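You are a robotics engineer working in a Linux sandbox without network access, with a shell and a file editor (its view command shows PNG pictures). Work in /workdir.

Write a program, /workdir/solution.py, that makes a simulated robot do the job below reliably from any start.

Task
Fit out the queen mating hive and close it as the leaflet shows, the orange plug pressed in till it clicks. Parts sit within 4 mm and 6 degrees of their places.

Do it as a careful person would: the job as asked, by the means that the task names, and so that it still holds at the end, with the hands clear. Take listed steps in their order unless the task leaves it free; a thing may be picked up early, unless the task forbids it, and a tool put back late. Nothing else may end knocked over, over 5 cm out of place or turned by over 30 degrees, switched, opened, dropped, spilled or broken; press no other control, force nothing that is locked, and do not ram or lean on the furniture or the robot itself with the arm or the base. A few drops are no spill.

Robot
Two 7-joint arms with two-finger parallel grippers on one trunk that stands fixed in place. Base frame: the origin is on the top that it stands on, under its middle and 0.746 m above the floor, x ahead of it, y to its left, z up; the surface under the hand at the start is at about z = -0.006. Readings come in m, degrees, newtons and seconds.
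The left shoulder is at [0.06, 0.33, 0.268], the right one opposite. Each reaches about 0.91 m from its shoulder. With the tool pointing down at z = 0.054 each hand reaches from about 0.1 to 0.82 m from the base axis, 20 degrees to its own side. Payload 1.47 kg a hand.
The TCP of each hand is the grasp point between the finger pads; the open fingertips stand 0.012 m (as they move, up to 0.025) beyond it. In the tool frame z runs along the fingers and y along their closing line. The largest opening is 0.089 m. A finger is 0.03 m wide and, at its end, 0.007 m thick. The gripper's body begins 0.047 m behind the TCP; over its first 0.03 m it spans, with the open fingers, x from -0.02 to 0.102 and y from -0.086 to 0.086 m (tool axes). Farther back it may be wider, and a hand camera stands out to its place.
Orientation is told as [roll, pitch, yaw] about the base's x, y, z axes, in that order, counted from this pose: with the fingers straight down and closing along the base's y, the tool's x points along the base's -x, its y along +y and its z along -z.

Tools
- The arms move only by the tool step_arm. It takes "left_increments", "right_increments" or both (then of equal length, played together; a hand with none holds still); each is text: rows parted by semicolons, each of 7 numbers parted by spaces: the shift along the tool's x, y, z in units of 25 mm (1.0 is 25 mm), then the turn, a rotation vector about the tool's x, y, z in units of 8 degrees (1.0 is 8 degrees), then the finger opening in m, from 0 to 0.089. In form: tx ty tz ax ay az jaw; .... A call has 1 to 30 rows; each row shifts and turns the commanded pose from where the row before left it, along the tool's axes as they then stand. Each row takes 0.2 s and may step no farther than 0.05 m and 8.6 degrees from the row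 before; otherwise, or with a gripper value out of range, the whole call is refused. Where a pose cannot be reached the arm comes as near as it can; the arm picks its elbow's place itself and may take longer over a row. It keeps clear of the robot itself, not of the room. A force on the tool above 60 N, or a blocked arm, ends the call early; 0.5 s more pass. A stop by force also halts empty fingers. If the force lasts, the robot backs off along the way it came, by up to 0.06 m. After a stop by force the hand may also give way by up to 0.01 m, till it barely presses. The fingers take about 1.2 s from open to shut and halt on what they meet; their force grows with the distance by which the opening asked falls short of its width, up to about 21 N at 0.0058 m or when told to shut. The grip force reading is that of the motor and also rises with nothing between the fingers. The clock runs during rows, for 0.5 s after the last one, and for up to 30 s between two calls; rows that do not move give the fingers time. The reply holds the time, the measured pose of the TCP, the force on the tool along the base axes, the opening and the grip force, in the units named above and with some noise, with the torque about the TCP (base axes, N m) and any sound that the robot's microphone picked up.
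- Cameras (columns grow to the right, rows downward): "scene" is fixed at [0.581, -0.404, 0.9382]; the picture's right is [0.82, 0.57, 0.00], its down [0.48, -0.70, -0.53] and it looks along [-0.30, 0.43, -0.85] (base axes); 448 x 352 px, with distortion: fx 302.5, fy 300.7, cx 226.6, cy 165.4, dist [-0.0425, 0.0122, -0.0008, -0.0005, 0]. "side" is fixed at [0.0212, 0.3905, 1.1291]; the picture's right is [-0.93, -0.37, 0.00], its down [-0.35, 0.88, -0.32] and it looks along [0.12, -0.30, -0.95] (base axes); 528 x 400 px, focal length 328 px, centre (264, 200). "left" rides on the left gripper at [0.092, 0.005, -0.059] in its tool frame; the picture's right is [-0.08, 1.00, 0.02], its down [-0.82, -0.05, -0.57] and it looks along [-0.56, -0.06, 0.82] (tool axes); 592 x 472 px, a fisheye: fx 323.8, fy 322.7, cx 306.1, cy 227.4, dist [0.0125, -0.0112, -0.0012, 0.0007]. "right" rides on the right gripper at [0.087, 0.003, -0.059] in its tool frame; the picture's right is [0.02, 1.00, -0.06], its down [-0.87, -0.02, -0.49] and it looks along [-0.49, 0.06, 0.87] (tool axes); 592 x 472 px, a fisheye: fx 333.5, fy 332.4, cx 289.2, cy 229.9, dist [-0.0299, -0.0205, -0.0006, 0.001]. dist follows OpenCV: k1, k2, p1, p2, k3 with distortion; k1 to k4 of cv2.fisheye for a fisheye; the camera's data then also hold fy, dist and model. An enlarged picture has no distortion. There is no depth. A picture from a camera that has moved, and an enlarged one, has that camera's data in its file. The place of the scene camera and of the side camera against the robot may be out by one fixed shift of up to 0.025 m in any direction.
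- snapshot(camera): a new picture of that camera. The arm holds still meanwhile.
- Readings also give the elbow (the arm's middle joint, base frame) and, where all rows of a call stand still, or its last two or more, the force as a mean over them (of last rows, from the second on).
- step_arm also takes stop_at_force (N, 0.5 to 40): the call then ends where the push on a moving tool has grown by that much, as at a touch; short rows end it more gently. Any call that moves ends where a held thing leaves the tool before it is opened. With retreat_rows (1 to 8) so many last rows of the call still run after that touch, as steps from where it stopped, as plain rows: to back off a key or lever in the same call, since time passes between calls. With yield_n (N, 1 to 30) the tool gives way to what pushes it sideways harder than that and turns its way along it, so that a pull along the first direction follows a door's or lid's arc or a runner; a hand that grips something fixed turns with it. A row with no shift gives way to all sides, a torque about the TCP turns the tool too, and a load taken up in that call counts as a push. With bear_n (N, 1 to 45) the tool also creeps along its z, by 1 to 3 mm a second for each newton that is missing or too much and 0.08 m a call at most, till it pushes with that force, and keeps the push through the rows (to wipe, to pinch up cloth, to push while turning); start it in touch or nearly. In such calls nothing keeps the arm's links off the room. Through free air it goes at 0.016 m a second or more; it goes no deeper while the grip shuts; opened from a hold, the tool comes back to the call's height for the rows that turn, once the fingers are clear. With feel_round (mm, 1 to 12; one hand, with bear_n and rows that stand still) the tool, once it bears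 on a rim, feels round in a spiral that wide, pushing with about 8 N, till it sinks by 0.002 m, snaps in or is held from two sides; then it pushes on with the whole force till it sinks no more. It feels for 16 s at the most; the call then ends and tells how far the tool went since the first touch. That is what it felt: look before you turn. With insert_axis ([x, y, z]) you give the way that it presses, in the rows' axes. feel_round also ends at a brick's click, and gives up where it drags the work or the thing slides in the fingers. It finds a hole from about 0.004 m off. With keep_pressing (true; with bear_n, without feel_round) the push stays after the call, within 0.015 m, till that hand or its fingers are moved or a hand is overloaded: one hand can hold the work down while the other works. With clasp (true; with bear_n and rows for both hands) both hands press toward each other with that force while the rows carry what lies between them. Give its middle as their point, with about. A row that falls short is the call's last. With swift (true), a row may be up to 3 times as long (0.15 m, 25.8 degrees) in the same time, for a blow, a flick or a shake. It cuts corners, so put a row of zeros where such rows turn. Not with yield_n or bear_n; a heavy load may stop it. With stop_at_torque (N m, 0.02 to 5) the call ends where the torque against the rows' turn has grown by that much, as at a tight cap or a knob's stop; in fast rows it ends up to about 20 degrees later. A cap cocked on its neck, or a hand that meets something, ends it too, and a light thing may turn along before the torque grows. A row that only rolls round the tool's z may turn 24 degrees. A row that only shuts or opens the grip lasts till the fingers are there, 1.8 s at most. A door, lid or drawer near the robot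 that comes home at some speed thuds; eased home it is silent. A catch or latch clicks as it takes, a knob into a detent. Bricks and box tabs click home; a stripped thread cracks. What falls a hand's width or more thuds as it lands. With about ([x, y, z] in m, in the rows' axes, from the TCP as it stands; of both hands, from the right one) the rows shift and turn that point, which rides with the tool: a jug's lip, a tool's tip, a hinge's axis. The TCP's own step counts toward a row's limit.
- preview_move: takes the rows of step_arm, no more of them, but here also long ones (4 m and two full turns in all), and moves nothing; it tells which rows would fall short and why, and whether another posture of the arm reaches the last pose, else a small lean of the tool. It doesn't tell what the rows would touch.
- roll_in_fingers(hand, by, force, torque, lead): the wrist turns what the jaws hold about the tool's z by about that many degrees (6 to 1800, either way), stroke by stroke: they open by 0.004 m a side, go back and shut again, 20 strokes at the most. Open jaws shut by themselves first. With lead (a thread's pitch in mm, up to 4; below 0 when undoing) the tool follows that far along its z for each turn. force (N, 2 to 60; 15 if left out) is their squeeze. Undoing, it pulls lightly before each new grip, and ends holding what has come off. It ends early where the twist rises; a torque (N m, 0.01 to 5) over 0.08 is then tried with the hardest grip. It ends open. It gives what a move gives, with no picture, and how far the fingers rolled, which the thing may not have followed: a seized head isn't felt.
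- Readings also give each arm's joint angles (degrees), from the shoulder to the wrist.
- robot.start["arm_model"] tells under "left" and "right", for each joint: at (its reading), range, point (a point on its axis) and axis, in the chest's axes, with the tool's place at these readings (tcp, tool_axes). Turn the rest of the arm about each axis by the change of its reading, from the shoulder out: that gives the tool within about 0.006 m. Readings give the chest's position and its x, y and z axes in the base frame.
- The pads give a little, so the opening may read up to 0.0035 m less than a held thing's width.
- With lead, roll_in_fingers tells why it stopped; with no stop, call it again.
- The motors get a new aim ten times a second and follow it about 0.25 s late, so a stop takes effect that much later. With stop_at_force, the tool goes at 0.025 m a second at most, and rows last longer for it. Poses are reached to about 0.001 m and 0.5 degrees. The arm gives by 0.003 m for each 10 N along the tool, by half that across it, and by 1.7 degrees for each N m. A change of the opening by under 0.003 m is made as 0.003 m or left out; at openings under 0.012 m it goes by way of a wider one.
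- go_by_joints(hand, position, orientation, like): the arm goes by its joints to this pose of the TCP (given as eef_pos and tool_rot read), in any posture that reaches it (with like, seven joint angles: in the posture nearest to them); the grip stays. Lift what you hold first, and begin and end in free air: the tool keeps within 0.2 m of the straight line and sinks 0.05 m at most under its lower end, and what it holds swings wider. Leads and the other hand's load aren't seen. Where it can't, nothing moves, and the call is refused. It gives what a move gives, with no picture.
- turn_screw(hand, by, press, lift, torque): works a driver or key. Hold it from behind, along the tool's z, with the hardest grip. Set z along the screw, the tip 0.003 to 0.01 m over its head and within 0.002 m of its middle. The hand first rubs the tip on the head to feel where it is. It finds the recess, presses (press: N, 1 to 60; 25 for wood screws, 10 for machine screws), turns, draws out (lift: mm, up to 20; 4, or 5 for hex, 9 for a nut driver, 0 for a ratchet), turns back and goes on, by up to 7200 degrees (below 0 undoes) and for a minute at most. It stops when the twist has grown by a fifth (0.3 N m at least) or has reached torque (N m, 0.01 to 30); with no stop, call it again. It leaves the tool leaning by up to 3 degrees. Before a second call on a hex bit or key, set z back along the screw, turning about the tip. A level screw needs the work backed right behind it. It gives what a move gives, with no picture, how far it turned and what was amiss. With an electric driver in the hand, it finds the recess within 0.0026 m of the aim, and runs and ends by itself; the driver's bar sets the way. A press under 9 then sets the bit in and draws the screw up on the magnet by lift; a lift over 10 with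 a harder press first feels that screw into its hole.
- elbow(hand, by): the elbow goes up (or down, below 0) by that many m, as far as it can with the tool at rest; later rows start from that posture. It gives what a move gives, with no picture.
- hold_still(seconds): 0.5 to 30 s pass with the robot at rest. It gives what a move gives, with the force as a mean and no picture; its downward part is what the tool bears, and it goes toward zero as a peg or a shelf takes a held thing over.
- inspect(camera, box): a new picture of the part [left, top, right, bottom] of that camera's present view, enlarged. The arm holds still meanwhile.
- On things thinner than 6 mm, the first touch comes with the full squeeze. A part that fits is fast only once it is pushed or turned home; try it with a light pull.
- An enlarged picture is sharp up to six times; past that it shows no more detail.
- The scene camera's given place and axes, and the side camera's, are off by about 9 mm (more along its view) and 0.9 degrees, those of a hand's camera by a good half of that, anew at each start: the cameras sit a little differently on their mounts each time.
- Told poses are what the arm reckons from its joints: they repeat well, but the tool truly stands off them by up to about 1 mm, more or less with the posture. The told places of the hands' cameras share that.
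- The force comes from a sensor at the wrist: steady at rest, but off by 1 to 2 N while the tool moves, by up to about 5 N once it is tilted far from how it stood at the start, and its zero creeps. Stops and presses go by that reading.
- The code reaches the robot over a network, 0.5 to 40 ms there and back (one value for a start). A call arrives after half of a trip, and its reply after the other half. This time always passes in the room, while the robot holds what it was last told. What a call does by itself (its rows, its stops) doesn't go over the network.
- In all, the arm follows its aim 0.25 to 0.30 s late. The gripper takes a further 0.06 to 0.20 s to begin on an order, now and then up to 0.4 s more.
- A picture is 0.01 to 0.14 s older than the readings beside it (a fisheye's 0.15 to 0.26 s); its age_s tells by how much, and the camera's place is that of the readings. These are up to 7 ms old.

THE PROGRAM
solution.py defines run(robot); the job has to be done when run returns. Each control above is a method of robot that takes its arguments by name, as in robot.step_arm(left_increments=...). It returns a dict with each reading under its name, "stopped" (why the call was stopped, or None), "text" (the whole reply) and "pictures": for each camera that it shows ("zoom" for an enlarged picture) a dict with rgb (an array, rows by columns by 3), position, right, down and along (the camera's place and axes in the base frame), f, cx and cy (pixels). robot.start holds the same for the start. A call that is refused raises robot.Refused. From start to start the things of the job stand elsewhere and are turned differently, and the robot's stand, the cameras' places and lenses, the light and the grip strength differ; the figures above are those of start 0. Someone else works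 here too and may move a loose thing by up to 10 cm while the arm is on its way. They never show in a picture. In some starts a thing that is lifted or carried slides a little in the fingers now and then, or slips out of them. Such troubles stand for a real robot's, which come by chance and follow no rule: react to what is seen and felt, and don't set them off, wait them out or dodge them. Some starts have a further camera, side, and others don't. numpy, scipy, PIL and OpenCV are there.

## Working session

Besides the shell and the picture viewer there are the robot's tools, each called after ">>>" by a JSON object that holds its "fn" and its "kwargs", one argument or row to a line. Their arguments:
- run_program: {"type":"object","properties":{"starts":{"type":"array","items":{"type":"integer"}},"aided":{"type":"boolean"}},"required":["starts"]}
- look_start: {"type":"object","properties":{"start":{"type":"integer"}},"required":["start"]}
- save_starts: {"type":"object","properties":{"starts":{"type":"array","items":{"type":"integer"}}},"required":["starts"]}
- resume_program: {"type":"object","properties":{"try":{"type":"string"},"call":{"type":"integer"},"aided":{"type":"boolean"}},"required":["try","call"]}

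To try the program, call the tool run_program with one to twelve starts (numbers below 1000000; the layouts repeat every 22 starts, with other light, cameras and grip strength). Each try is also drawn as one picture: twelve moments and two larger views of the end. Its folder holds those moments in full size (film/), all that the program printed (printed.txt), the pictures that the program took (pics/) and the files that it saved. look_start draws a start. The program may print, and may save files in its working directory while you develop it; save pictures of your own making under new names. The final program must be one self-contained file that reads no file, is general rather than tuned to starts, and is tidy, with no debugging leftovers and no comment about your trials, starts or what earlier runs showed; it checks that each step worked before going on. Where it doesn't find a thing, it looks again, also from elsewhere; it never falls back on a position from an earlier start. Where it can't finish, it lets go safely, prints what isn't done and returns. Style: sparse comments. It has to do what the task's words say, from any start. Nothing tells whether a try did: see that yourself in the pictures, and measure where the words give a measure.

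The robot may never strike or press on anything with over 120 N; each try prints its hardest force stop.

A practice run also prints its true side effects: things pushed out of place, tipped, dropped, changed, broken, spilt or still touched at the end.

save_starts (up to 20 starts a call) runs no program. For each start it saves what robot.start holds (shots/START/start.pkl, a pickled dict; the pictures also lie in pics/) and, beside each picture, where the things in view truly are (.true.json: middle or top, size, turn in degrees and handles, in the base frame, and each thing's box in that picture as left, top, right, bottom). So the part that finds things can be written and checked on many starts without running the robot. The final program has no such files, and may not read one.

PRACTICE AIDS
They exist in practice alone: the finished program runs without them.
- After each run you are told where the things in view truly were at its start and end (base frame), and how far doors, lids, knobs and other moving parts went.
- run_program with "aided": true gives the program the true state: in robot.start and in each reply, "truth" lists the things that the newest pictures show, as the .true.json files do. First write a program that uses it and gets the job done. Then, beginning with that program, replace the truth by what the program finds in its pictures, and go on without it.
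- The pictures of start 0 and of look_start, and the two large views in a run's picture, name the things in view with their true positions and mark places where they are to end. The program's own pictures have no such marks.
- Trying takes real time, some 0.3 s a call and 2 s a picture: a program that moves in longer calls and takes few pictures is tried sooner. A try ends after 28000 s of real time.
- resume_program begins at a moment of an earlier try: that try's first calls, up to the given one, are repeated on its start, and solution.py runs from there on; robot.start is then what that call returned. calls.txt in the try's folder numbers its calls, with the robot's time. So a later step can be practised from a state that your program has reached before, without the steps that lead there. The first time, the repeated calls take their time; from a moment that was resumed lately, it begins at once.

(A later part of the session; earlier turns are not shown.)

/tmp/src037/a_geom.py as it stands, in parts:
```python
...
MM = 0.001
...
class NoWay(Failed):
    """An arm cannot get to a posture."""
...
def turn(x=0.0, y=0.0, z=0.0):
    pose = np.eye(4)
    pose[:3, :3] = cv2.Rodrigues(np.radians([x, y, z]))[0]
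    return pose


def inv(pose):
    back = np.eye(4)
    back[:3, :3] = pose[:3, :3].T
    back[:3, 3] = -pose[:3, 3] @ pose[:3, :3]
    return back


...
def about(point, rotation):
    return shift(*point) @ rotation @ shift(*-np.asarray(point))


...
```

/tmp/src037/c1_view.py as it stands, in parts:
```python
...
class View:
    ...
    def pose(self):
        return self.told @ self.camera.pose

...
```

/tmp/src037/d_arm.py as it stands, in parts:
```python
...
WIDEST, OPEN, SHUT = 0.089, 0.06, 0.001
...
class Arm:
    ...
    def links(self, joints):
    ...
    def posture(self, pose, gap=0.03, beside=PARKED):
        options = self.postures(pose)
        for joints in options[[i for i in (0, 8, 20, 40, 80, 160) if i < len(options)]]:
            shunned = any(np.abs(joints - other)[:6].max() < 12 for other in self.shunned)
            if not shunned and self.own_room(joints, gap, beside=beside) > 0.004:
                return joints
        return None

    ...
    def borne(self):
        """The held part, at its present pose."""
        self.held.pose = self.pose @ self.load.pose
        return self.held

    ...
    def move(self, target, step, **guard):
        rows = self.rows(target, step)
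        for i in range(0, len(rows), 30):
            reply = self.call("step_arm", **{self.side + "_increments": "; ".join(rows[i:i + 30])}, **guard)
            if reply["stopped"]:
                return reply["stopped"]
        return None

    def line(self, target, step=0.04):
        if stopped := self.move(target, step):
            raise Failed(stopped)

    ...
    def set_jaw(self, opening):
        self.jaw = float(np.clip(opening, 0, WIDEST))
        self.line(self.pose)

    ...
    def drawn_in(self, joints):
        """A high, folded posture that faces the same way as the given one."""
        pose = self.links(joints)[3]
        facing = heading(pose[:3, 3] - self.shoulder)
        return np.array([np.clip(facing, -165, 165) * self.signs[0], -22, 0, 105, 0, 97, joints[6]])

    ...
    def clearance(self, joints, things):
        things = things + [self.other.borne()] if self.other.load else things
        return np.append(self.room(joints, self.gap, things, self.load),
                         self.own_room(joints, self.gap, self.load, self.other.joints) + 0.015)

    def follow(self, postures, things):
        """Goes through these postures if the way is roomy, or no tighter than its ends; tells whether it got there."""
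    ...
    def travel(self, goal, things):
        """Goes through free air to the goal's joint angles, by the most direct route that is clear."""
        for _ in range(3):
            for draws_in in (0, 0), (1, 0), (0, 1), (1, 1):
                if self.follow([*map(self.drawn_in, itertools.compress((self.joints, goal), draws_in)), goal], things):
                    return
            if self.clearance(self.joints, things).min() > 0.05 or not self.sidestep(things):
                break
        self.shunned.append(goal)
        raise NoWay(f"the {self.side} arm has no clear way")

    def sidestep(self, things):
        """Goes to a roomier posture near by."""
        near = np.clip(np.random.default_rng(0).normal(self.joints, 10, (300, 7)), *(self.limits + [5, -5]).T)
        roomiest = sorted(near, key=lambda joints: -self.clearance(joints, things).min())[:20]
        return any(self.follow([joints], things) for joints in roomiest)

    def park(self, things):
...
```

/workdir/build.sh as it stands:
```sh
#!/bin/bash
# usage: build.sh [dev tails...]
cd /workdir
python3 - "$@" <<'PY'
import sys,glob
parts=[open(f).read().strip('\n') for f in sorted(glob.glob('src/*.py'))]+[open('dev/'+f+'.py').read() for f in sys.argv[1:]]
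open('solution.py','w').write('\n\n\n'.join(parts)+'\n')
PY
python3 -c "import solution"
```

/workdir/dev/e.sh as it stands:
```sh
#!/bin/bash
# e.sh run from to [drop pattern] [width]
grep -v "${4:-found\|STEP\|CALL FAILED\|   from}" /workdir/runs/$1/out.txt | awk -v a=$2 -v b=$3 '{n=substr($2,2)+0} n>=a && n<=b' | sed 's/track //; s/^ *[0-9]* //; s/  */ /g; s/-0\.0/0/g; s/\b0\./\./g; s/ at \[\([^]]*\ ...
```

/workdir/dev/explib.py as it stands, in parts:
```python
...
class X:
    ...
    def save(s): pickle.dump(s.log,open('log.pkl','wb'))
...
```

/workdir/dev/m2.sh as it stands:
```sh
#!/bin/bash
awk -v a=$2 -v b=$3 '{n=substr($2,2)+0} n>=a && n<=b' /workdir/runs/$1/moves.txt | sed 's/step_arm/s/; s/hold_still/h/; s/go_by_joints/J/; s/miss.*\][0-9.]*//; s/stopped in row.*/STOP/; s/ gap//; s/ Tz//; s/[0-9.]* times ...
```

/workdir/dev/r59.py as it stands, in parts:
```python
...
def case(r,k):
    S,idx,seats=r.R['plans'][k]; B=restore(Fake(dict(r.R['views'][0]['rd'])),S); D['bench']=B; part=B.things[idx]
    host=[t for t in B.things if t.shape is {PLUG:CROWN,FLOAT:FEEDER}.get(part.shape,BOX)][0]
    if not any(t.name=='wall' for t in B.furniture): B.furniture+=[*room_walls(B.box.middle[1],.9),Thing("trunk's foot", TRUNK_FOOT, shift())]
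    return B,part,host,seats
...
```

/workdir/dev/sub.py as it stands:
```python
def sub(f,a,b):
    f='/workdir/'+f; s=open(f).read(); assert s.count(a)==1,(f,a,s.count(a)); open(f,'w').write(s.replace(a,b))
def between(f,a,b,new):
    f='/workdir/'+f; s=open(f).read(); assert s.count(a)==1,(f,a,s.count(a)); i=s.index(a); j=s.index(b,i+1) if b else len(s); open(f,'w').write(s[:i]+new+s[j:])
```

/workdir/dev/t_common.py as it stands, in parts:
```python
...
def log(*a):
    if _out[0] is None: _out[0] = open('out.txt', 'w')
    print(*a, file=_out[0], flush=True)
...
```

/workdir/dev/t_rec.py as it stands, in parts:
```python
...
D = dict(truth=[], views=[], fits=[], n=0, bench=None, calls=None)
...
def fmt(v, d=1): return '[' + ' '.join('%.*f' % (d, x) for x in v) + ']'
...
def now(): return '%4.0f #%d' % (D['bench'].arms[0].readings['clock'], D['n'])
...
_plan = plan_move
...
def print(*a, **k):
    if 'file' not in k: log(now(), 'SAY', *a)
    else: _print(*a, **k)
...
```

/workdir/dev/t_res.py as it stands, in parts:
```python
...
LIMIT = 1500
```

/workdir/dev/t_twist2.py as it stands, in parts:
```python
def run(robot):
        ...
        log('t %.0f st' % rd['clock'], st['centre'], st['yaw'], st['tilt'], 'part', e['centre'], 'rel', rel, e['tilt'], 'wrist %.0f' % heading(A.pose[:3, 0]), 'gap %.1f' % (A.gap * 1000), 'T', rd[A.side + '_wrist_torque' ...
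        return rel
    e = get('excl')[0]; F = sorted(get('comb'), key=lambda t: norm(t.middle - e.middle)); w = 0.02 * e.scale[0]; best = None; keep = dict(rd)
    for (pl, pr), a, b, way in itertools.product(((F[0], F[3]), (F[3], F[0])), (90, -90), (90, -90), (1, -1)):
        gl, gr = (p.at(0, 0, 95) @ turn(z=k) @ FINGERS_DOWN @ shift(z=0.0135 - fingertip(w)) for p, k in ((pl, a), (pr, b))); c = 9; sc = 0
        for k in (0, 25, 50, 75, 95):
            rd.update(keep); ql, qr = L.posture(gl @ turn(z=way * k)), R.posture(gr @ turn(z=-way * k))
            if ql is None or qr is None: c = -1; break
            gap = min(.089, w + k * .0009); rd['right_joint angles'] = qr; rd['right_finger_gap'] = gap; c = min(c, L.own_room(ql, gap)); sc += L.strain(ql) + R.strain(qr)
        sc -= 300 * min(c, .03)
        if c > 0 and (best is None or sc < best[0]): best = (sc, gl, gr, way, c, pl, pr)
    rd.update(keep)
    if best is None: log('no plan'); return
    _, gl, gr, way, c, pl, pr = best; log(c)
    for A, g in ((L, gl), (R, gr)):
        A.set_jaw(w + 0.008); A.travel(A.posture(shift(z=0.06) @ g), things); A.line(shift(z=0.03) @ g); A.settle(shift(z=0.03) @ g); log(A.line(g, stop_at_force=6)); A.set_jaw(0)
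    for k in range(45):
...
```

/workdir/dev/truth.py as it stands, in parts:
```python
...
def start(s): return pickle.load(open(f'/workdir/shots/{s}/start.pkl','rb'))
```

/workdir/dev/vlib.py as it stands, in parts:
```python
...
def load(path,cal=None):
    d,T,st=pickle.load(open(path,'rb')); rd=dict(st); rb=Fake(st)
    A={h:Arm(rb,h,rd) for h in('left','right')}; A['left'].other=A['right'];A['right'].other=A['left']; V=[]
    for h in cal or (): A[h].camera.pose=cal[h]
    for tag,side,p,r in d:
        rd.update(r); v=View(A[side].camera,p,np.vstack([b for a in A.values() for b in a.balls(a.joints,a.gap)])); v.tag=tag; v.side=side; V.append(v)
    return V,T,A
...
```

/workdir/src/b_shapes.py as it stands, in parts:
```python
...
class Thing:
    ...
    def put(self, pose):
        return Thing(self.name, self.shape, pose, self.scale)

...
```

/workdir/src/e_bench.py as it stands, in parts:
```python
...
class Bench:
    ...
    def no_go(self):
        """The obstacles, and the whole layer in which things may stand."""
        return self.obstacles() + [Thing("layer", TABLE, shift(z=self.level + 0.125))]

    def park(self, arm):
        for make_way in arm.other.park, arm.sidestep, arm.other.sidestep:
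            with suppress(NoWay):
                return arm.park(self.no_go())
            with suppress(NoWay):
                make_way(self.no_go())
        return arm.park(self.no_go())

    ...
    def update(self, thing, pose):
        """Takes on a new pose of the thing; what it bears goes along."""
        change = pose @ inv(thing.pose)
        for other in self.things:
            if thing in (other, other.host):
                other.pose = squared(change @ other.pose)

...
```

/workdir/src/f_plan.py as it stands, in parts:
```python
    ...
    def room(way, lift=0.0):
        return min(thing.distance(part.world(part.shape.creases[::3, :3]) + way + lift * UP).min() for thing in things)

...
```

>>> {"fn": "resume_program", "kwargs": {
  "try": "037_start330",
  "call": 146
}}

```text
start 330: the program ran to its end; ended at 501 s after 116 calls; force stops 0; side effects: hive feeder is still touched; picture: runs/039_start330/film.png
truly, at the start (base frame, m): blue hive box middle [0.348, 0.046, 0.057], turned -175.0 degrees; comb frame middle [0.43, -0.218, 0.058], turned 74.0 degrees; comb frame middle [0.417, -0.266, 0.058], turned 74.0 degrees; comb frame middle [0.404, -0.313, 0.058], turned 74.0 degrees; comb frame middle [0.39, -0.361, 0.058], turned -93.0 degrees; wire queen excluder middle [0.443, -0.173, 0.055], turned -106.0 degrees; white syrup feeder middle [0.021, -0.202, 0.046], turned 87.0 degrees; cork float middle [0.234, -0.27, 0.043], turned 162.0 degrees; cork float middle [0.091, 0.03, 0.043], turned 145.0 degrees; crown board middle [0.205, 0.497, 0.009], turned 151.0 degrees; narrow feeder lid middle [0.301, 0.321, 0.009], turned 116.0 degrees; hive roof middle [0.518, 0.447, 0.036], turned -120.0 degrees; orange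 queen cell plug middle [0.391, 0.198, 0.005], turned -162.0 degrees; frame stand middle [0.417, -0.265, 0.042], turned -106.0 degrees; plug block middle [0.285, 0.184, 0.012], turned -98.0 degrees; leaflet middle [0.665, -0.087, 0.131], turned -91.0 degrees
truly, at the end (base frame, m): blue hive box middle [0.348, 0.046, 0.057], turned -175.0 degrees; comb frame middle [0.43, -0.218, 0.058], turned 74.0 degrees; comb frame middle [0.417, -0.266, 0.058], turned 74.0 degrees; comb frame middle [0.404, -0.313, 0.058], turned 74.0 degrees; comb frame middle [0.39, -0.361, 0.058], turned -93.0 degrees; wire queen excluder middle [0.443, -0.173, 0.055], turned -106.0 degrees; white syrup feeder middle [0.2, -0.134, 0.251], turned 60.0 degrees; cork float middle [0.234, -0.27, 0.043], turned 162.0 degrees; cork float middle [0.093, 0.041, 0.043], turned 148.0 degrees; crown board middle [0.205, 0.497, 0.009], turned 151.0 degrees; narrow feeder lid middle [0.301, 0.321, 0.009], turned 116.0 degrees; hive roof middle [0.518, 0.447, 0.036], turned -120.0 degrees; orange queen cell plug middle [0.391, 0.198, 0.005], turned -162.0 degrees; frame stand middle [0.417, -0.265, 0.042], turned -106.0 degrees; plug block middle [0.285, 0.184, 0.012], turned -98.0 degrees
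```

```bash
cd /workdir/dev; d=$(ls ../runs | tail -1); echo $d; ./e.sh $d 0 2000 | grep -v " box \.\| float \." | head -70; cat /tmp/fall.txt
```

```text
039_start330
scale 1.0187 level -6.3
#129 PLAN 0 feeder right to box slant 15/15 drop 0 cost .9 
#132 0 feeder .08 d [4.9 8.6 0] [0 .0 2.5] err - NOT SEEN
#132 SAY feeder: the feeder is not where it was
#149 RUMMAGE feeder True views 1-5 top .67 - at [155 -14 20] 30s
#149 PLAN 1 NONE
#160 SAY feeder: the feeder cannot be gripped where it lay
#181 RUMMAGE feeder True views 6-10 top .53 - at [140 -103 20] 30s
#181 PLAN 2 feeder right to table slant 0/0 drop 0 cost 4.0 
#184 3 feeder .60 d [.3 0 .0] [.0 0 0] err - 
#187 4 feeder .65 d [.6 .6 0] [.0 0 -.1] err - 
#199 5 feeder held .67 d [1.0 .1 -.8] [.0 -.7 -.1] v1 0s err -
#203 6 feeder held .73 d [.1 .1 -.3] [.0 -.3 .0] v1 0s err -
#209 PLAN 3 feeder right to table slant 60/30 drop 0 cost 5.3 
#212 7 feeder .68 d [-.1 -.5 .0] [.0 .0 -.2] err - 
#215 8 feeder .54 d [.1 .6 0] [0 .0 .0] err - 
#224 SAY feeder: the right arm has no clear way
#225 PLAN 4 feeder right to box slant 61/30 drop 0 cost 2.2 
#225 SAY feeder: the right arm has no clear way
#226 PLAN 5 feeder right to box slant 61/30 drop 0 cost 2.4 
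#226 SAY feeder: the right arm has no clear way
#227 PLAN 6 feeder right to box slant 61/30 drop 0 cost 2.4 
#227 SAY feeder: the right arm has no clear way
#228 PLAN 7 feeder right to box slant 61/30 drop 0 cost 2.5 
#228 SAY feeder: the right arm has no clear way
#229 PLAN 8 feeder right to box slant 61/30 drop 0 cost 2.5 
#229 SAY feeder: the right arm has no clear way
#230 PLAN 9 feeder right to box slant 61/30 drop 0 cost 2.8 
#230 SAY feeder: the right arm has no clear way
#231 PLAN 10 feeder right to box slant 61/30 drop 0 cost 3.1 
#231 SAY feeder: the right arm has no clear way
#232 PLAN 11 feeder right to box slant 61/30 drop 0 cost 3.2 
#232 SAY feeder: the right arm has no clear way
#233 PLAN 12 feeder right to box slant 61/30 drop 0 cost 3.4 
#233 SAY feeder: the right arm has no clear way
#234 PLAN 13 feeder right to box slant 61/30 drop 0 cost 2.6 
#234 SAY feeder: the right arm has no clear way
#235 PLAN 14 feeder right to box slant 61/30 drop 0 cost 3.7 
#235 SAY feeder: the right arm has no clear way
#236 SAY Stopped: the feeder could not be put in its place. Not done: feeder, float, float, excluder, frame, frame, frame, frame, 
#245 END
feederS | 0:l*90 0/0 c1.1 16s | 1:r 59/29 c3.0 0s | 2:r*0 60/29 c4.9 0s | 4:r*0 59/29 c5.0 0s | 5:l*0 30/59 c4.5 0s | 6:r 30/59 c3.5 0s | 7:r 59/29 c2.7 0s | 8:NONE+drag 8s | 9:r*90 0/0 c2.5 6s | 10:l*89 0/0 c1.2 18s | 11:NONE+drag 6s | 12:l*90 0/0 c1.2 3s
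feederE | 0:lH 24/0 c4.5 5s | 1:rH 45/0 c5.4 6s | 2:r*0 59/30 c6.1 0s | 4:lH 25/0 c6.8 4s | 5:lH 25/0 c3.8 6s | 6:lH 25/0 c3.5 2s | 7:l*0 59/30 c4.0 0s | 8:r*0 59/30 c4.1 0s | 9:r*0 59/30 c3.9 0s | 10:rH 45/0 c4.9 9s | 11:l*0 59/30 c3.7 0s | 12:rH 0/0 c4.7 6s
```

```bash
cd /workdir/dev; R=039_start330; ./m2.sh $R 209 226; grep -c "CALL FAILED" ../runs/$R/out.txt; cat > r75.py <<'E'
from r59 import *
solution.log=lambda *a:None
r=Rec('039_start330')
B,part,host,seats=case(r,3); m=solution._plan(B,part,host,seats); print('planned',fmt(m.start.joints,0),fmt(m.start.hover,0),fmt(m.end.hover,0))
for v in r.R['views'][-3:]: print(v['n'],v['rd']['right_joint angles'])
a=m.arm; a.load=part.put(inv(m.start.pose)@part.pose); a.held=part; part.host=a; a.readings.update(r.R['views'][-1]['rd']); a.readings['right_finger_gap']=.008
a.readings['right_joint angles']=list(m.start.hover); T=B.no_go(); N=[t.name for t in T]+['own']
def c(j):
    x=a.clearance(j,T); return ' '.join('%s %.0f'%(N[i],x[i]/MM) for i in np.argsort(x)[:2])
print(c(a.joints),'|',c(m.end.hover))
for route in ([m.end.hover],[a.drawn_in(a.joints),m.end.hover]):
    for p,q in zip([a.joints,*route],route): print([c(j) for j in np.linspace(p,q,7)])
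E
python3 r75.py; python3 - <<'E'
from PIL import Image
import glob
f=sorted(glob.glob('/workdir/runs/039_start330/film/*')); print(f[-3:])
Image.open(f[-1]).convert('RGB').resize((800,600)).save('/workdir/view/a.jpg')
E
```

```text
 458 #209 r s [136 -145 122.4] [0.3 -0.1 -0.6] 60.5 0.00 
 460 #210 r J [134 -145 214.7] [2.4 -0.6 -0.6] 60.5 0.05 
 461 #211 r h [135 -145 214.5] [2.5 -0.6 -0.7] 60.5 0.03 
 461 #212 r inspect [135 -145 214.5] [2.5 -0.6 -0.7] 60.5 0.00 
 468 #213 r s [118 -144 53.9] [1.8 -0.7 -0.6] 60.5 0.05 
 469 #214 r h [118 -144 54.0] [1.8 -0.5 -0.5] 60.5 0.03 
 469 #215 r inspect [118 -144 54.0] [1.8 -0.5 -0.5] 60.5 0.00 
 470 #216 r s [117 -143 53.7] [1.9 -0.7 -0.5] 16.1 0.04 
 473 #217 r s [135 -143 25.2] [2.2 -0.1 -0.6] 16.1 -0.03 
 473 #218 r s [135 -145 24.1] [2.1 -0.4 -0.8] 16.1 0.02 
 474 #219 r s [134 -144 24.0] [2.2 -0.6 -0.6] 16.1 0.03 
 475 #220 r s [134 -144 25.0] [1.9 -0.6 -0.5] 16.1 0.04 
 476 #221 r h [134 -144 25.0] [2.1 -0.3 -0.6] 16.1 -0.01 
 477 #222 r s [135 -143 24.8] [2.1 -0.4 -0.7] 7.9 0.10 
 478 #223 r s [135 -144 40.1] [2.2 -0.5 -2.8] 7.9 0.02 
 481 #224 r s [134 -144 214.3] [1.9 -0.5 -2.6] 7.9 0.03 
 483 #225 l s [243 591 413.4] [0.1 0.0 -0.3] 59.5 0.00 
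 484 #226 l s [243 591 413.4] [0.2 0.1 -0.3] 59.5 0.00 
0
planned [-138 71 -60 165 44 53 102] [120 -36 6 164 -40 96 140] [71 -65 8 156 -22 81 -103]
203 [84.7, -42.1, -27.9, 181.0, -29.7, 41.2, 90.4]
212 [115.2, -36.8, 10.7, 164.1, -38.8, 94.4, 138.7]
215 [108.0, 3.5, 14.7, 163.8, -48.3, 69.4, 169.4]
arm's foot 54 own 63 | arm's foot 54 layer 65
["arm's foot 54 own 63", 'layer 26 own 48', 'layer -1 box 35', 'layer -8 box 52', "layer 5 arm's foot 54", "layer 31 arm's foot 54", "arm's foot 54 layer 65"]
["arm's foot 54 own 63", "own 12 arm's foot 54", "own -13 arm's foot 54", "own 23 arm's foot 54", "arm's foot 54 layer 79", "arm's foot 54 layer 79", "arm's foot 54 layer 79"]
["arm's foot 54 layer 79", "arm's foot 54 layer 79", "arm's foot 54 layer 79", "arm's foot 54 layer 79", "arm's foot 54 layer 79", "arm's foot 54 layer 77", "arm's foot 54 layer 65"]
['/workdir/runs/039_start330/film/09_468s.png', '/workdir/runs/039_start330/film/10_493s.png', '/workdir/runs/039_start330/film/11_501s.png']
```

View /workdir/view/a.jpg

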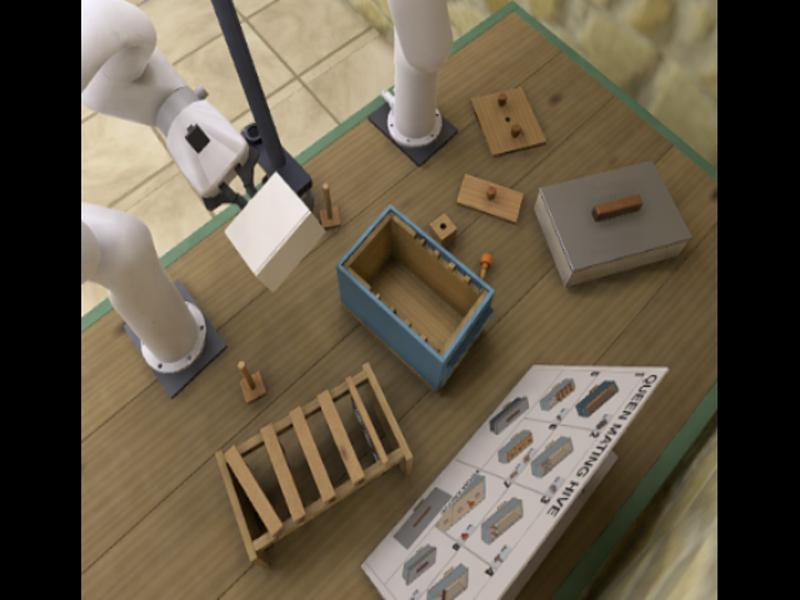

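```bash
cd /workdir/dev; cat > ed5.py <<'E'
from sub import sub
sub('src/d_arm.py', """        self.shunned.append(goal)
        raise NoWay(f"the {self.side} arm has no clear way")

    def sidestep(self, things):
        \"\"\"Goes to a roomier posture near by.\"\"\"
        near = np.clip(np.random.default_rng(0).normal(self.joints, 10, (300, 7)), *(self.limits + [5, -5]).T)
        roomiest = sorted(near, key=lambda joints: -self.clearance(joints, things).min())[:20]
        return any(self.follow([joints], things) for joints in roomiest)
""", """        if not (self.load and self.detour(self.drawn_in(goal), things) and self.follow([goal], things)):
            self.shunned.append(goal)
            raise NoWay(f"the {self.side} arm has no clear way")

    def near(self, joints, spread):
        return np.clip(np.random.default_rng(0).normal(joints, spread, (300, 7)), *(self.limits + [5, -5]).T)

    def sidestep(self, things):
        \"\"\"Goes to a roomier posture near by.\"\"\"
        roomiest = sorted(self.near(self.joints, 10), key=lambda joints: -self.clearance(joints, things).min())[:20]
        return any(self.follow([joints], things) for joints in roomiest)

    def detour(self, goal, things):
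        \"\"\"Goes to the goal by way of a posture ever farther off the direct route.\"\"\"
        halfway = self.near((self.joints + goal) / 2, np.linspace(5, 40, 300)[:, None])
        return any(self.follow([joints, goal], things) for joints in halfway[::3])
""")
E
PYTHONPATH=. python3 ed5.py; cd ..; ./build.sh t_common t_rec t_res; cd dev; cat >> r75.py <<'E'
def swing(goal): print('swing',fmt(goal,0),c(goal)); a.readings['right_joint angles']=list(goal)
a.swing=swing; t0=time.time(); a.travel(m.end.hover,T); print(time.time()-t0)
E
python3 r75.py | tail -5
```

```text
["arm's foot 54 layer 79", "arm's foot 54 layer 79", "arm's foot 54 layer 79", "arm's foot 54 layer 79", "arm's foot 54 layer 79", "arm's foot 54 layer 77", "arm's foot 54 layer 65"]
swing [81 -63 12 148 -11 112 26] own 28 arm's foot 54
swing [53 -22 0 105 0 97 -103] arm's foot 54 layer 79
swing [71 -65 8 156 -22 81 -103] arm's foot 54 layer 65
1.0075652599334717
```

```bash
cd /workdir/dev; cat > t_drop2.py <<'E'
STOP_AFTER = 1; LIMIT = 1700
_put = put
def put(bench, part, move, *a):
    rng = np.random.default_rng(int(abs(bench.arms[0].robot.start['pictures']['left']['position'][0]) * 1e5))
    if not D.get('dropped'):
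        D['dropped'] = True; arm = move.arm; f = rng.choice([0, 0.2, 0.4]); bench.park(arm.other)
        j = arm.joints + f * (move.end.hover - arm.joints); p = (arm.links(j)[3] @ arm.load.pose)[:3, 3]
        if f and arm.room(j, arm.gap, bench.no_go(), arm.load).min() > 0.01: arm.travel(j, bench.no_go())
        for tilt in rng.permutation([35, -35]):
            P = about(arm.borne().middle, turn(*tilt * arm.pose[:3, 1])) @ arm.pose; q = arm.posture(P)
            if q is not None and arm.clearance(q, bench.no_go()).min() > 0.02: arm.line(P); break
        log(now(), 'DROP', part.name, f, fmt(arm.pose[:3, 3] / MM, 0))
        load, arm.load = arm.load, None; arm.set_jaw(min(arm.gap + 0.02, WIDEST)); arm.load = load; arm.set_jaw(0)
    return _put(bench, part, move, *a)
E
cd ..; ./build.sh t_common t_rec t_drop2
```

```text
(no output)
```

>>> {"fn": "run_program", "kwargs": {
  "starts": [330,331,288,290,335,293,295,296,341,257]
}}

```text
start 330: the program ran to its end; ended at 376 s after 198 calls; force stops 0; side effects: none; picture: runs/040_start330/film.png
truly, at the start (base frame, m): blue hive box middle [0.348, 0.046, 0.057], turned -175.0 degrees; comb frame middle [0.43, -0.218, 0.058], turned 74.0 degrees; comb frame middle [0.417, -0.266, 0.058], turned 74.0 degrees; comb frame middle [0.404, -0.313, 0.058], turned 74.0 degrees; comb frame middle [0.39, -0.361, 0.058], turned -93.0 degrees; wire queen excluder middle [0.443, -0.173, 0.055], turned -106.0 degrees; white syrup feeder middle [0.021, -0.202, 0.046], turned 87.0 degrees; cork float middle [0.234, -0.27, 0.043], turned 162.0 degrees; cork float middle [0.091, 0.03, 0.043], turned 145.0 degrees; crown board middle [0.205, 0.497, 0.009], turned 151.0 degrees; narrow feeder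 lid middle [0.301, 0.321, 0.009], turned 116.0 degrees; hive roof middle [0.518, 0.447, 0.036], turned -120.0 degrees; orange queen cell plug middle [0.391, 0.198, 0.005], turned -162.0 degrees; frame stand middle [0.417, -0.265, 0.042], turned -106.0 degrees; plug block middle [0.285, 0.184, 0.012], turned -98.0 degrees; leaflet middle [0.665, -0.087, 0.131], turned -91.0 degrees
truly, at the end (base frame, m): blue hive box middle [0.348, 0.046, 0.057], turned -175.0 degrees; comb frame middle [0.43, -0.218, 0.058], turned 74.0 degrees; comb frame middle [0.417, -0.266, 0.058], turned 74.0 degrees; comb frame middle [0.404, -0.313, 0.058], turned 74.0 degrees; comb frame middle [0.39, -0.361, 0.058], turned -93.0 degrees; wire queen excluder middle [0.443, -0.173, 0.055], turned -106.0 degrees; white syrup feeder middle [0.274, 0.023, 0.059], turned 5.0 degrees; cork float middle [0.234, -0.27, 0.043], turned 162.0 degrees; cork float middle [0.091, 0.03, 0.043], turned 145.0 degrees; crown board middle [0.205, 0.497, 0.009], turned 151.0 degrees; narrow feeder lid middle [0.301, 0.321, 0.009], turned 116.0 degrees; hive roof middle [0.518, 0.447, 0.036], turned -120.0 degrees; orange queen cell plug middle [0.391, 0.198, 0.005], turned -162.0 degrees; plug block middle [0.285, 0.184, 0.012], turned -98.0 degrees; frame stand middle [0.417, -0.265, 0.042], turned -106.0 degrees; leaflet middle [0.665, -0.087, 0.131], turned -91.0 degrees

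start 331: the program ran to its end; ended at 469 s after 248 calls; force stops 0; side effects: none; picture: runs/040_start331/film.png
truly, at the start (base frame, m): blue hive box middle [0.346, -0.07, 0.059], turned -2.0 degrees; comb frame middle [0.387, -0.376, 0.062], turned 87.0 degrees; comb frame middle [0.386, -0.426, 0.062], turned -105.0 degrees; comb frame middle [0.384, -0.476, 0.062], turned 88.0 degrees; comb frame middle [0.382, -0.525, 0.062], turned -101.0 degrees; wire queen excluder middle [0.389, -0.329, 0.059], turned -92.0 degrees; white syrup feeder middle [0.546, -0.232, 0.048], turned 173.0 degrees; cork float middle [0.305, -0.218, 0.044], turned 66.0 degrees; cork float middle [0.182, -0.185, 0.044], turned -35.0 degrees; crown board middle [0.354, 0.4, 0.009], turned 109.0 degrees; narrow feeder lid middle [0.285, 0.21, 0.009], turned 0.0 degrees; hive roof middle [0.482, 0.173, 0.037], turned 179.0 degrees; orange queen cell plug middle [0.54, -0.096, 0.005], turned -50.0 degrees; frame stand middle [0.385, -0.425, 0.045], turned -92.0 degrees; plug block middle [0.29, 0.078, 0.014], turned -72.0 degrees
truly, at the end (base frame, m): blue hive box middle [0.346, -0.07, 0.059], turned -2.0 degrees; comb frame middle [0.387, -0.376, 0.062], turned 87.0 degrees; comb frame middle [0.386, -0.426, 0.062], turned -105.0 degrees; comb frame middle [0.384, -0.476, 0.062], turned 88.0 degrees; comb frame middle [0.382, -0.526, 0.062], turned -101.0 degrees; wire queen excluder middle [0.389, -0.329, 0.059], turned -92.0 degrees; white syrup feeder middle [0.427, -0.057, 0.06], turned -1.0 degrees; cork float middle [0.305, -0.218, 0.044], turned 66.0 degrees; cork float middle [0.182, -0.185, 0.044], turned -35.0 degrees; crown board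 middle [0.354, 0.4, 0.009], turned 109.0 degrees; narrow feeder lid middle [0.285, 0.21, 0.009], turned 0.0 degrees; hive roof middle [0.482, 0.173, 0.037], turned 179.0 degrees; orange queen cell plug middle [0.54, -0.096, 0.005], turned -50.0 degrees; plug block middle [0.29, 0.078, 0.014], turned -72.0 degrees; leaflet middle [0.712, -0.119, 0.124], turned -95.0 degrees; frame stand middle [0.385, -0.425, 0.045], turned -92.0 degrees

start 288: the program ran to its end; ended at 865 s after 419 calls; force stops 0; side effects: none; picture: runs/040_start288/film.png
truly, at the start (base frame, m): blue hive box middle [0.342, 0.028, 0.059], turned -94.0 degrees; comb frame middle [0.541, 0.396, 0.063], turned -148.0 degrees; comb frame middle [0.589, 0.409, 0.063], turned -165.0 degrees; comb frame middle [0.636, 0.422, 0.063], turned 19.0 degrees; comb frame middle [0.684, 0.435, 0.063], turned -165.0 degrees; wire queen excluder middle [0.477, 0.381, 0.06], turned -170.0 degrees; white syrup feeder middle [0.221, -0.201, 0.049], turned 8.0 degrees; cork float middle [0.537, 0.063, 0.045], turned -150.0 degrees; cork float middle [0.181, -0.075, 0.045], turned -63.0 degrees; crown board middle [0.231, 0.334, 0.014], turned -8.0 degrees; narrow feeder lid middle [0.124, 0.147, 0.014], turned -8.0 degrees; hive roof middle [0.454, -0.3, 0.039], turned -106.0 degrees; orange queen cell plug middle [0.196, 0.044, 0.01], turned 169.0 degrees; frame stand middle [0.588, 0.409, 0.05], turned 15.0 degrees; leaflet middle [0.708, 0.0, 0.135], turned -91.0 degrees; plug block middle [0.241, 0.192, 0.019], turned 83.0 degrees
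truly, at the end (base frame, m): blue hive box middle [0.342, 0.028, 0.059], turned -94.0 degrees; comb frame middle [0.541, 0.396, 0.063], turned -148.0 degrees; comb frame middle [0.589, 0.409, 0.063], turned -165.0 degrees; comb frame middle [0.636, 0.422, 0.063], turned 19.0 degrees; comb frame middle [0.684, 0.435, 0.063], turned -165.0 degrees; wire queen excluder middle [0.477, 0.381, 0.06], turned -170.0 degrees; white syrup feeder middle [0.352, -0.044, 0.06], turned 86.0 degrees; cork float middle [0.537, 0.063, 0.045], turned -150.0 degrees; cork float middle [0.181, -0.075, 0.045], turned -63.0 degrees; crown board middle [0.231, 0.334, 0.014], turned -8.0 degrees; narrow feeder lid middle [0.124, 0.147, 0.014], turned -8.0 degrees; hive roof middle [0.455, -0.3, 0.039], turned -106.0 degrees; orange queen cell plug middle [0.196, 0.044, 0.01], turned 169.0 degrees; plug block middle [0.241, 0.192, 0.019], turned 83.0 degrees; leaflet middle [0.708, 0.0, 0.135], turned -91.0 degrees

start 290: the program ran to its end; ended at 318 s after 163 calls; force stops 0; side effects: none; picture: runs/040_start290/film.png
truly, at the start (base frame, m): blue hive box middle [0.312, 0.045, 0.055], turned -93.0 degrees; comb frame middle [0.393, -0.205, 0.053], turned 85.0 degrees; comb frame middle [0.389, -0.255, 0.053], turned -80.0 degrees; comb frame middle [0.385, -0.305, 0.053], turned 85.0 degrees; comb frame middle [0.38, -0.356, 0.053], turned -84.0 degrees; wire queen excluder middle [0.397, -0.158, 0.051], turned -95.0 degrees; white syrup feeder middle [0.182, -0.45, 0.045], turned -2.0 degrees; cork float middle [0.291, -0.474, 0.041], turned -83.0 degrees; cork float middle [0.152, -0.106, 0.041], turned 87.0 degrees; crown board middle [0.25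, 0.378, 0.01], turned -12.0 degrees; narrow feeder lid middle [0.13, 0.066, 0.01], turned 29.0 degrees; hive roof middle [0.466, 0.37, 0.035], turned -92.0 degrees; orange queen cell plug middle [0.467, 0.021, 0.006], turned 73.0 degrees; frame stand middle [0.389, -0.254, 0.044], turned -95.0 degrees; leaflet middle [0.62, -0.1, 0.136], turned -99.0 degrees; plug block middle [0.261, 0.232, 0.012], turned -121.0 degrees
truly, at the end (base frame, m): blue hive box middle [0.312, 0.044, 0.055], turned -93.0 degrees; comb frame middle [0.393, -0.205, 0.053], turned 85.0 degrees; comb frame middle [0.389, -0.255, 0.053], turned -80.0 degrees; comb frame middle [0.385, -0.305, 0.053], turned 85.0 degrees; comb frame middle [0.38, -0.356, 0.053], turned -84.0 degrees; wire queen excluder middle [0.397, -0.158, 0.051], turned -95.0 degrees; white syrup feeder middle [0.324, -0.03, 0.056], turned 87.0 degrees; cork float middle [0.291, -0.474, 0.041], turned -83.0 degrees; cork float middle [0.152, -0.106, 0.041], turned 87.0 degrees; crown board middle [0.25, 0.378, 0.01], turned -12.0 degrees; narrow feeder lid middle [0.13, 0.066, 0.01], turned 29.0 degrees; hive roof middle [0.466, 0.37, 0.035], turned -92.0 degrees; orange queen cell plug middle [0.467, 0.021, 0.006], turned 73.0 degrees; frame stand middle [0.389, -0.254, 0.044], turned -95.0 degrees; plug block middle [0.261, 0.232, 0.012], turned -121.0 degrees; leaflet middle [0.62, -0.1, 0.136], turned -99.0 degrees

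start 335: the program ran to its end; ended at 334 s after 181 calls; force stops 0; side effects: none; picture: runs/040_start335/film.png
truly, at the start (base frame, m): blue hive box middle [0.433, 0.032, 0.064], turned -178.0 degrees; comb frame middle [0.357, -0.174, 0.065], turned 92.0 degrees; comb frame middle [0.359, -0.224, 0.065], turned 92.0 degrees; comb frame middle [0.361, -0.275, 0.065], turned 92.0 degrees; comb frame middle [0.362, -0.325, 0.065], turned 92.0 degrees; wire queen excluder middle [0.356, -0.126, 0.062], turned -88.0 degrees; white syrup feeder middle [0.139, 0.111, 0.053], turned -4.0 degrees; cork float middle [0.244, -0.007, 0.049], turned -135.0 degrees; cork float middle [0.169, -0.38, 0.049], turned 109.0 degrees; crown board middle [0.212, 0.518, 0.015], turned -127.0 degrees; narrow feeder lid middle [0.345, 0.357, 0.015], turned -96.0 degrees; hive roof middle [0.521, 0.345, 0.042], turned -93.0 degrees; orange queen cell plug middle [0.388, 0.26, 0.008], turned -86.0 degrees; frame stand middle [0.359, -0.223, 0.051], turned -88.0 degrees; plug block middle [0.3, 0.257, 0.018], turned -90.0 degrees; leaflet middle [0.738, 0.067, 0.142], turned -96.0 degrees
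truly, at the end (base frame, m): blue hive box middle [0.434, 0.032, 0.064], turned -178.0 degrees; comb frame middle [0.357, -0.174, 0.065], turned 92.0 degrees; comb frame middle [0.359, -0.224, 0.065], turned 92.0 degrees; comb frame middle [0.361, -0.275, 0.065], turned 92.0 degrees; comb frame middle [0.362, -0.325, 0.065], turned 92.0 degrees; wire queen excluder middle [0.356, -0.126, 0.062], turned -88.0 degrees; white syrup feeder middle [0.357, 0.015, 0.065], turned 1.0 degrees; cork float middle [0.244, -0.007, 0.049], turned -135.0 degrees; cork float middle [0.169, -0.38, 0.049], turned 109.0 degrees; crown board middle [0.212, 0.518, 0.015], turned -127.0 degrees; narrow feeder lid middle [0.345, 0.357, 0.015], turned -96.0 degrees; hive roof middle [0.521, 0.345, 0.042], turned -93.0 degrees; orange queen cell plug middle [0.388, 0.26, 0.008], turned -86.0 degrees; frame stand middle [0.359, -0.223, 0.051], turned -88.0 degrees; plug block middle [0.3, 0.257, 0.018], turned -90.0 degrees; leaflet middle [0.738, 0.067, 0.142], turned -96.0 degrees

start 293: the program ran to its end; ended at 345 s after 182 calls; force stops 0; side effects: none; picture: runs/040_start293/film.png
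truly, at the start (base frame, m): blue hive box middle [0.369, -0.037, 0.049], turned -97.0 degrees; comb frame middle [0.42, -0.329, 0.049], turned -63.0 degrees; comb frame middle [0.44, -0.384, 0.049], turned -73.0 degrees; comb frame middle [0.455, -0.43, 0.049], turned -68.0 degrees; comb frame middle [0.471, -0.481, 0.049], turned -64.0 degrees; wire queen excluder middle [0.404, -0.284, 0.046], turned -71.0 degrees; white syrup feeder middle [0.141, -0.111, 0.039], turned -153.0 degrees; cork float middle [0.258, -0.396, 0.035], turned 43.0 degrees; cork float middle [0.133, -0.515, 0.035], turned 40.0 degrees; crown board middle [0.253, 0.36, 0.004], turned 11.0 degrees; narrow feeder lid middle [0.403, 0.165, 0.004], turned -91.0 degrees; hive roof middle [0.519, 0.326, 0.029], turned 76.0 degrees; orange queen cell plug middle [0.534, 0.061, 0.001], turned 138.0 degrees; frame stand middle [0.436, -0.376, 0.039], turned -71.0 degrees; plug block middle [0.28, 0.13, 0.009], turned -48.0 degrees
truly, at the end (base frame, m): blue hive box middle [0.369, -0.037, 0.049], turned -97.0 degrees; comb frame middle [0.42, -0.329, 0.049], turned -63.0 degrees; comb frame middle [0.44, -0.384, 0.049], turned -73.0 degrees; comb frame middle [0.455, -0.43, 0.049], turned -68.0 degrees; comb frame middle [0.471, -0.481, 0.049], turned -64.0 degrees; wire queen excluder middle [0.404, -0.284, 0.046], turned -71.0 degrees; white syrup feeder middle [0.373, -0.107, 0.05], turned 83.0 degrees; cork float middle [0.258, -0.396, 0.035], turned 43.0 degrees; cork float middle [0.133, -0.515, 0.035], turned 40.0 degrees; crown board middle [0.253, 0.36, 0.004], turned 11.0 degrees; narrow feeder lid middle [0.403, 0.165, 0.004], turned -91.0 degrees; hive roof middle [0.519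, 0.326, 0.029], turned 76.0 degrees; orange queen cell plug middle [0.534, 0.061, 0.001], turned 138.0 degrees; plug block middle [0.28, 0.13, 0.009], turned -48.0 degrees; frame stand middle [0.436, -0.376, 0.039], turned -71.0 degrees; leaflet middle [0.716, -0.036, 0.13], turned -95.0 degrees

start 295: the program ran to its end; ended at 698 s after 337 calls; force stops 0; side effects: none; picture: runs/040_start295/film.png
truly, at the start (base frame, m): blue hive box middle [0.456, 0.307, 0.055], turned 94.0 degrees; comb frame middle [0.426, 0.035, 0.056], turned 102.0 degrees; comb frame middle [0.437, -0.013, 0.056], turned 102.0 degrees; comb frame middle [0.447, -0.061, 0.056], turned 114.0 degrees; comb frame middle [0.458, -0.109, 0.056], turned 102.0 degrees; wire queen excluder middle [0.416, 0.08, 0.053], turned -78.0 degrees; white syrup feeder middle [0.2, -0.153, 0.045], turned -40.0 degrees; cork float middle [0.119, 0.116, 0.042], turned 68.0 degrees; cork float middle [0.378, -0.247, 0.042], turned 157.0 degrees; crown board middle [0.044, 0.647, 0.01], turned -119.0 degrees; narrow feeder lid middle [0.05, 0.458, 0.01], turned 77.0 degrees; hive roof middle [0.574, 0.65, 0.035], turned -86.0 degrees; orange queen cell plug middle [0.218, 0.212, 0.007], turned -43.0 degrees; frame stand middle [0.437, -0.012, 0.045], turned -78.0 degrees; plug block middle [0.213, 0.463, 0.013], turned -85.0 degrees; leaflet middle [0.688, 0.215, 0.137], turned -91.0 degrees
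truly, at the end (base frame, m): blue hive box middle [0.456, 0.307, 0.055], turned 94.0 degrees; comb frame middle [0.427, 0.035, 0.056], turned 102.0 degrees; comb frame middle [0.438, -0.013, 0.056], turned 102.0 degrees; comb frame middle [0.448, -0.065, 0.056], turned 119.0 degrees; comb frame middle [0.458, -0.109, 0.056], turned 102.0 degrees; wire queen excluder middle [0.416, 0.08, 0.053], turned -78.0 degrees; white syrup feeder middle [0.436, 0.376, 0.057], turned -86.0 degrees; cork float middle [0.119, 0.127, 0.042], turned 68.0 degrees; cork float middle [0.378, -0.247, 0.042], turned 157.0 degrees; crown board middle [0.044, 0.647, 0.01], turned -119.0 degrees; narrow feeder lid middle [0.05, 0.458, 0.01], turned 77.0 degrees; hive roof middle [0.574, 0.65, 0.035], turned -86.0 degrees; orange queen cell plug middle [0.218, 0.212, 0.007], turned -43.0 degrees; plug block middle [0.213, 0.463, 0.013], turned -85.0 degrees; leaflet middle [0.688, 0.215, 0.137], turned -91.0 degrees; frame stand middle [0.437, -0.012, 0.045], turned -78.0 degrees

start 296: the program ran to its end; ended at 572 s after 289 calls; force stops 0; side effects: none; picture: runs/040_start296/film.png
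truly, at the start (base frame, m): blue hive box middle [0.401, 0.174, 0.051], turned 103.0 degrees; comb frame middle [0.476, -0.113, 0.051], turned 75.0 degrees; comb frame middle [0.46, -0.166, 0.051], turned 85.0 degrees; comb frame middle [0.449, -0.214, 0.051], turned 76.0 degrees; comb frame middle [0.437, -0.262, 0.051], turned 93.0 degrees; wire queen excluder middle [0.483, -0.073, 0.048], turned -104.0 degrees; white syrup feeder middle [0.235, 0.057, 0.041], turned -26.0 degrees; cork float middle [0.071, -0.067, 0.038], turned 179.0 degrees; cork float middle [0.248, -0.312, 0.038], turned -50.0 degrees; crown board middle [0.165, 0.54, 0.006], turned 0.0 degrees; narrow feeder lid middle [0.272, 0.394, 0.006], turned 93.0 degrees; hive roof middle [0.507, 0.5, 0.031], turned 87.0 degrees; orange queen cell plug middle [0.195, 0.247, 0.0], turned 81.0 degrees; frame stand middle [0.461, -0.165, 0.041], turned -104.0 degrees; leaflet middle [0.704, 0.125, 0.118], turned -98.0 degrees; plug block middle [0.255, 0.287, 0.011], turned -89.0 degrees
truly, at the end (base frame, m): blue hive box middle [0.401, 0.174, 0.051], turned 103.0 degrees; comb frame middle [0.476, -0.113, 0.051], turned 75.0 degrees; comb frame middle [0.46, -0.166, 0.051], turned 85.0 degrees; comb frame middle [0.449, -0.214, 0.051], turned 76.0 degrees; comb frame middle [0.437, -0.262, 0.051], turned 93.0 degrees; wire queen excluder middle [0.483, -0.073, 0.048], turned -104.0 degrees; white syrup feeder middle [0.372, 0.239, 0.052], turned 103.0 degrees; cork float middle [0.071, -0.067, 0.038], turned 179.0 degrees; cork float middle [0.248, -0.312, 0.038], turned -50.0 degrees; crown board middle [0.165, 0.54, 0.006], turned 0.0 degrees; narrow feeder lid middle [0.272, 0.394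, 0.006], turned 93.0 degrees; hive roof middle [0.507, 0.5, 0.031], turned 87.0 degrees; orange queen cell plug middle [0.195, 0.247, 0.0], turned 81.0 degrees; plug block middle [0.255, 0.287, 0.011], turned -89.0 degrees; leaflet middle [0.704, 0.125, 0.118], turned -98.0 degrees; frame stand middle [0.461, -0.165, 0.041], turned -104.0 degrees

start 341: the program ran to its end; ended at 337 s after 168 calls; force stops 0; side effects: none; picture: runs/040_start341/film.png
truly, at the start (base frame, m): blue hive box middle [0.367, 0.168, 0.057], turned -85.0 degrees; comb frame middle [0.477, -0.098, 0.058], turned 89.0 degrees; comb frame middle [0.477, -0.145, 0.058], turned 89.0 degrees; comb frame middle [0.476, -0.193, 0.058], turned 89.0 degrees; comb frame middle [0.475, -0.24, 0.058], turned 89.0 degrees; wire queen excluder middle [0.478, -0.053, 0.055], turned -91.0 degrees; white syrup feeder middle [0.276, -0.126, 0.046], turned -43.0 degrees; cork float middle [0.163, 0.049, 0.043], turned -171.0 degrees; cork float middle [0.348, -0.282, 0.043], turned 79.0 degrees; crown board middle [0.08, 0.594, 0.009], turned 101.0 degrees; narrow feeder lid middle [0.164, 0.181, 0.009], turned -67.0 degrees; hive roof middle [0.526, 0.538, 0.036], turned -159.0 degrees; orange queen cell plug middle [0.197, 0.474, 0.003], turned 140.0 degrees; frame stand middle [0.477, -0.144, 0.046], turned -91.0 degrees; plug block middle [0.225, 0.336, 0.014], turned -88.0 degrees; leaflet middle [0.685, 0.161, 0.134], turned -86.0 degrees
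truly, at the end (base frame, m): blue hive box middle [0.367, 0.168, 0.057], turned -85.0 degrees; comb frame middle [0.477, -0.098, 0.058], turned 89.0 degrees; comb frame middle [0.477, -0.145, 0.058], turned 89.0 degrees; comb frame middle [0.476, -0.193, 0.058], turned 89.0 degrees; comb frame middle [0.475, -0.24, 0.058], turned 89.0 degrees; wire queen excluder middle [0.478, -0.053, 0.055], turned -91.0 degrees; white syrup feeder middle [0.389, 0.094, 0.058], turned -85.0 degrees; cork float middle [0.163, 0.049, 0.043], turned -171.0 degrees; cork float middle [0.348, -0.282, 0.043], turned 79.0 degrees; crown board middle [0.08, 0.594, 0.009], turned 101.0 degrees; narrow feeder lid middle [0.164, 0.181, 0.009], turned -67.0 degrees; hive roof middle [0.526, 0.538, 0.036], turned -159.0 degrees; orange queen cell plug middle [0.197, 0.474, 0.003], turned 140.0 degrees; frame stand middle [0.477, -0.144, 0.046], turned -91.0 degrees; leaflet middle [0.685, 0.161, 0.134], turned -86.0 degrees; plug block middle [0.225, 0.336, 0.014], turned -88.0 degrees

start 257: the program ran to its end; ended at 1048 s after 526 calls; force stops 0; side effects: none; picture: runs/040_start257/film.png
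truly, at the start (base frame, m): blue hive box middle [0.398, -0.065, 0.056], turned -98.0 degrees; comb frame middle [0.413, -0.372, 0.056], turned -113.0 degrees; comb frame middle [0.406, -0.423, 0.056], turned 82.0 degrees; comb frame middle [0.399, -0.473, 0.056], turned 82.0 degrees; comb frame middle [0.392, -0.524, 0.056], turned 82.0 degrees; wire queen excluder middle [0.42, -0.325, 0.053], turned -98.0 degrees; white syrup feeder middle [0.056, -0.195, 0.046], turned -89.0 degrees; cork float middle [0.113, -0.536, 0.043], turned -105.0 degrees; cork float middle [0.189, -0.377, 0.043], turned 161.0 degrees; crown board middle [0.216, 0.42, 0.011], turned -16.0 degrees; narrow feeder lid middle [0.235, -0.001, 0.011], turned -86.0 degrees; hive roof middle [0.481, 0.26, 0.036], turned -82.0 degrees; orange queen cell plug middle [0.128, 0.199, 0.005], turned 78.0 degrees; frame stand middle [0.406, -0.422, 0.046], turned -98.0 degrees; plug block middle [0.304, 0.092, 0.014], turned -64.0 degrees; leaflet middle [0.714, -0.192, 0.133], turned -96.0 degrees
truly, at the end (base frame, m): blue hive box middle [0.398, -0.065, 0.056], turned -98.0 degrees; comb frame middle [0.413, -0.372, 0.056], turned -113.0 degrees; comb frame middle [0.406, -0.423, 0.056], turned 82.0 degrees; comb frame middle [0.399, -0.473, 0.056], turned 82.0 degrees; comb frame middle [0.392, -0.524, 0.056], turned 82.0 degrees; wire queen excluder middle [0.42, -0.325, 0.053], turned -98.0 degrees; white syrup feeder middle [0.149, 0.102, 0.021], turned 101.0 degrees; cork float middle [0.113, -0.536, 0.043], turned -105.0 degrees; cork float middle [0.189, -0.377, 0.043], turned 161.0 degrees; crown board middle [0.216, 0.42, 0.011], turned -16.0 degrees; narrow feeder lid middle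 [0.235, 0.0, 0.011], turned -86.0 degrees; hive roof middle [0.481, 0.26, 0.036], turned -82.0 degrees; orange queen cell plug middle [0.128, 0.199, 0.005], turned 78.0 degrees; frame stand middle [0.406, -0.422, 0.046], turned -98.0 degrees
```

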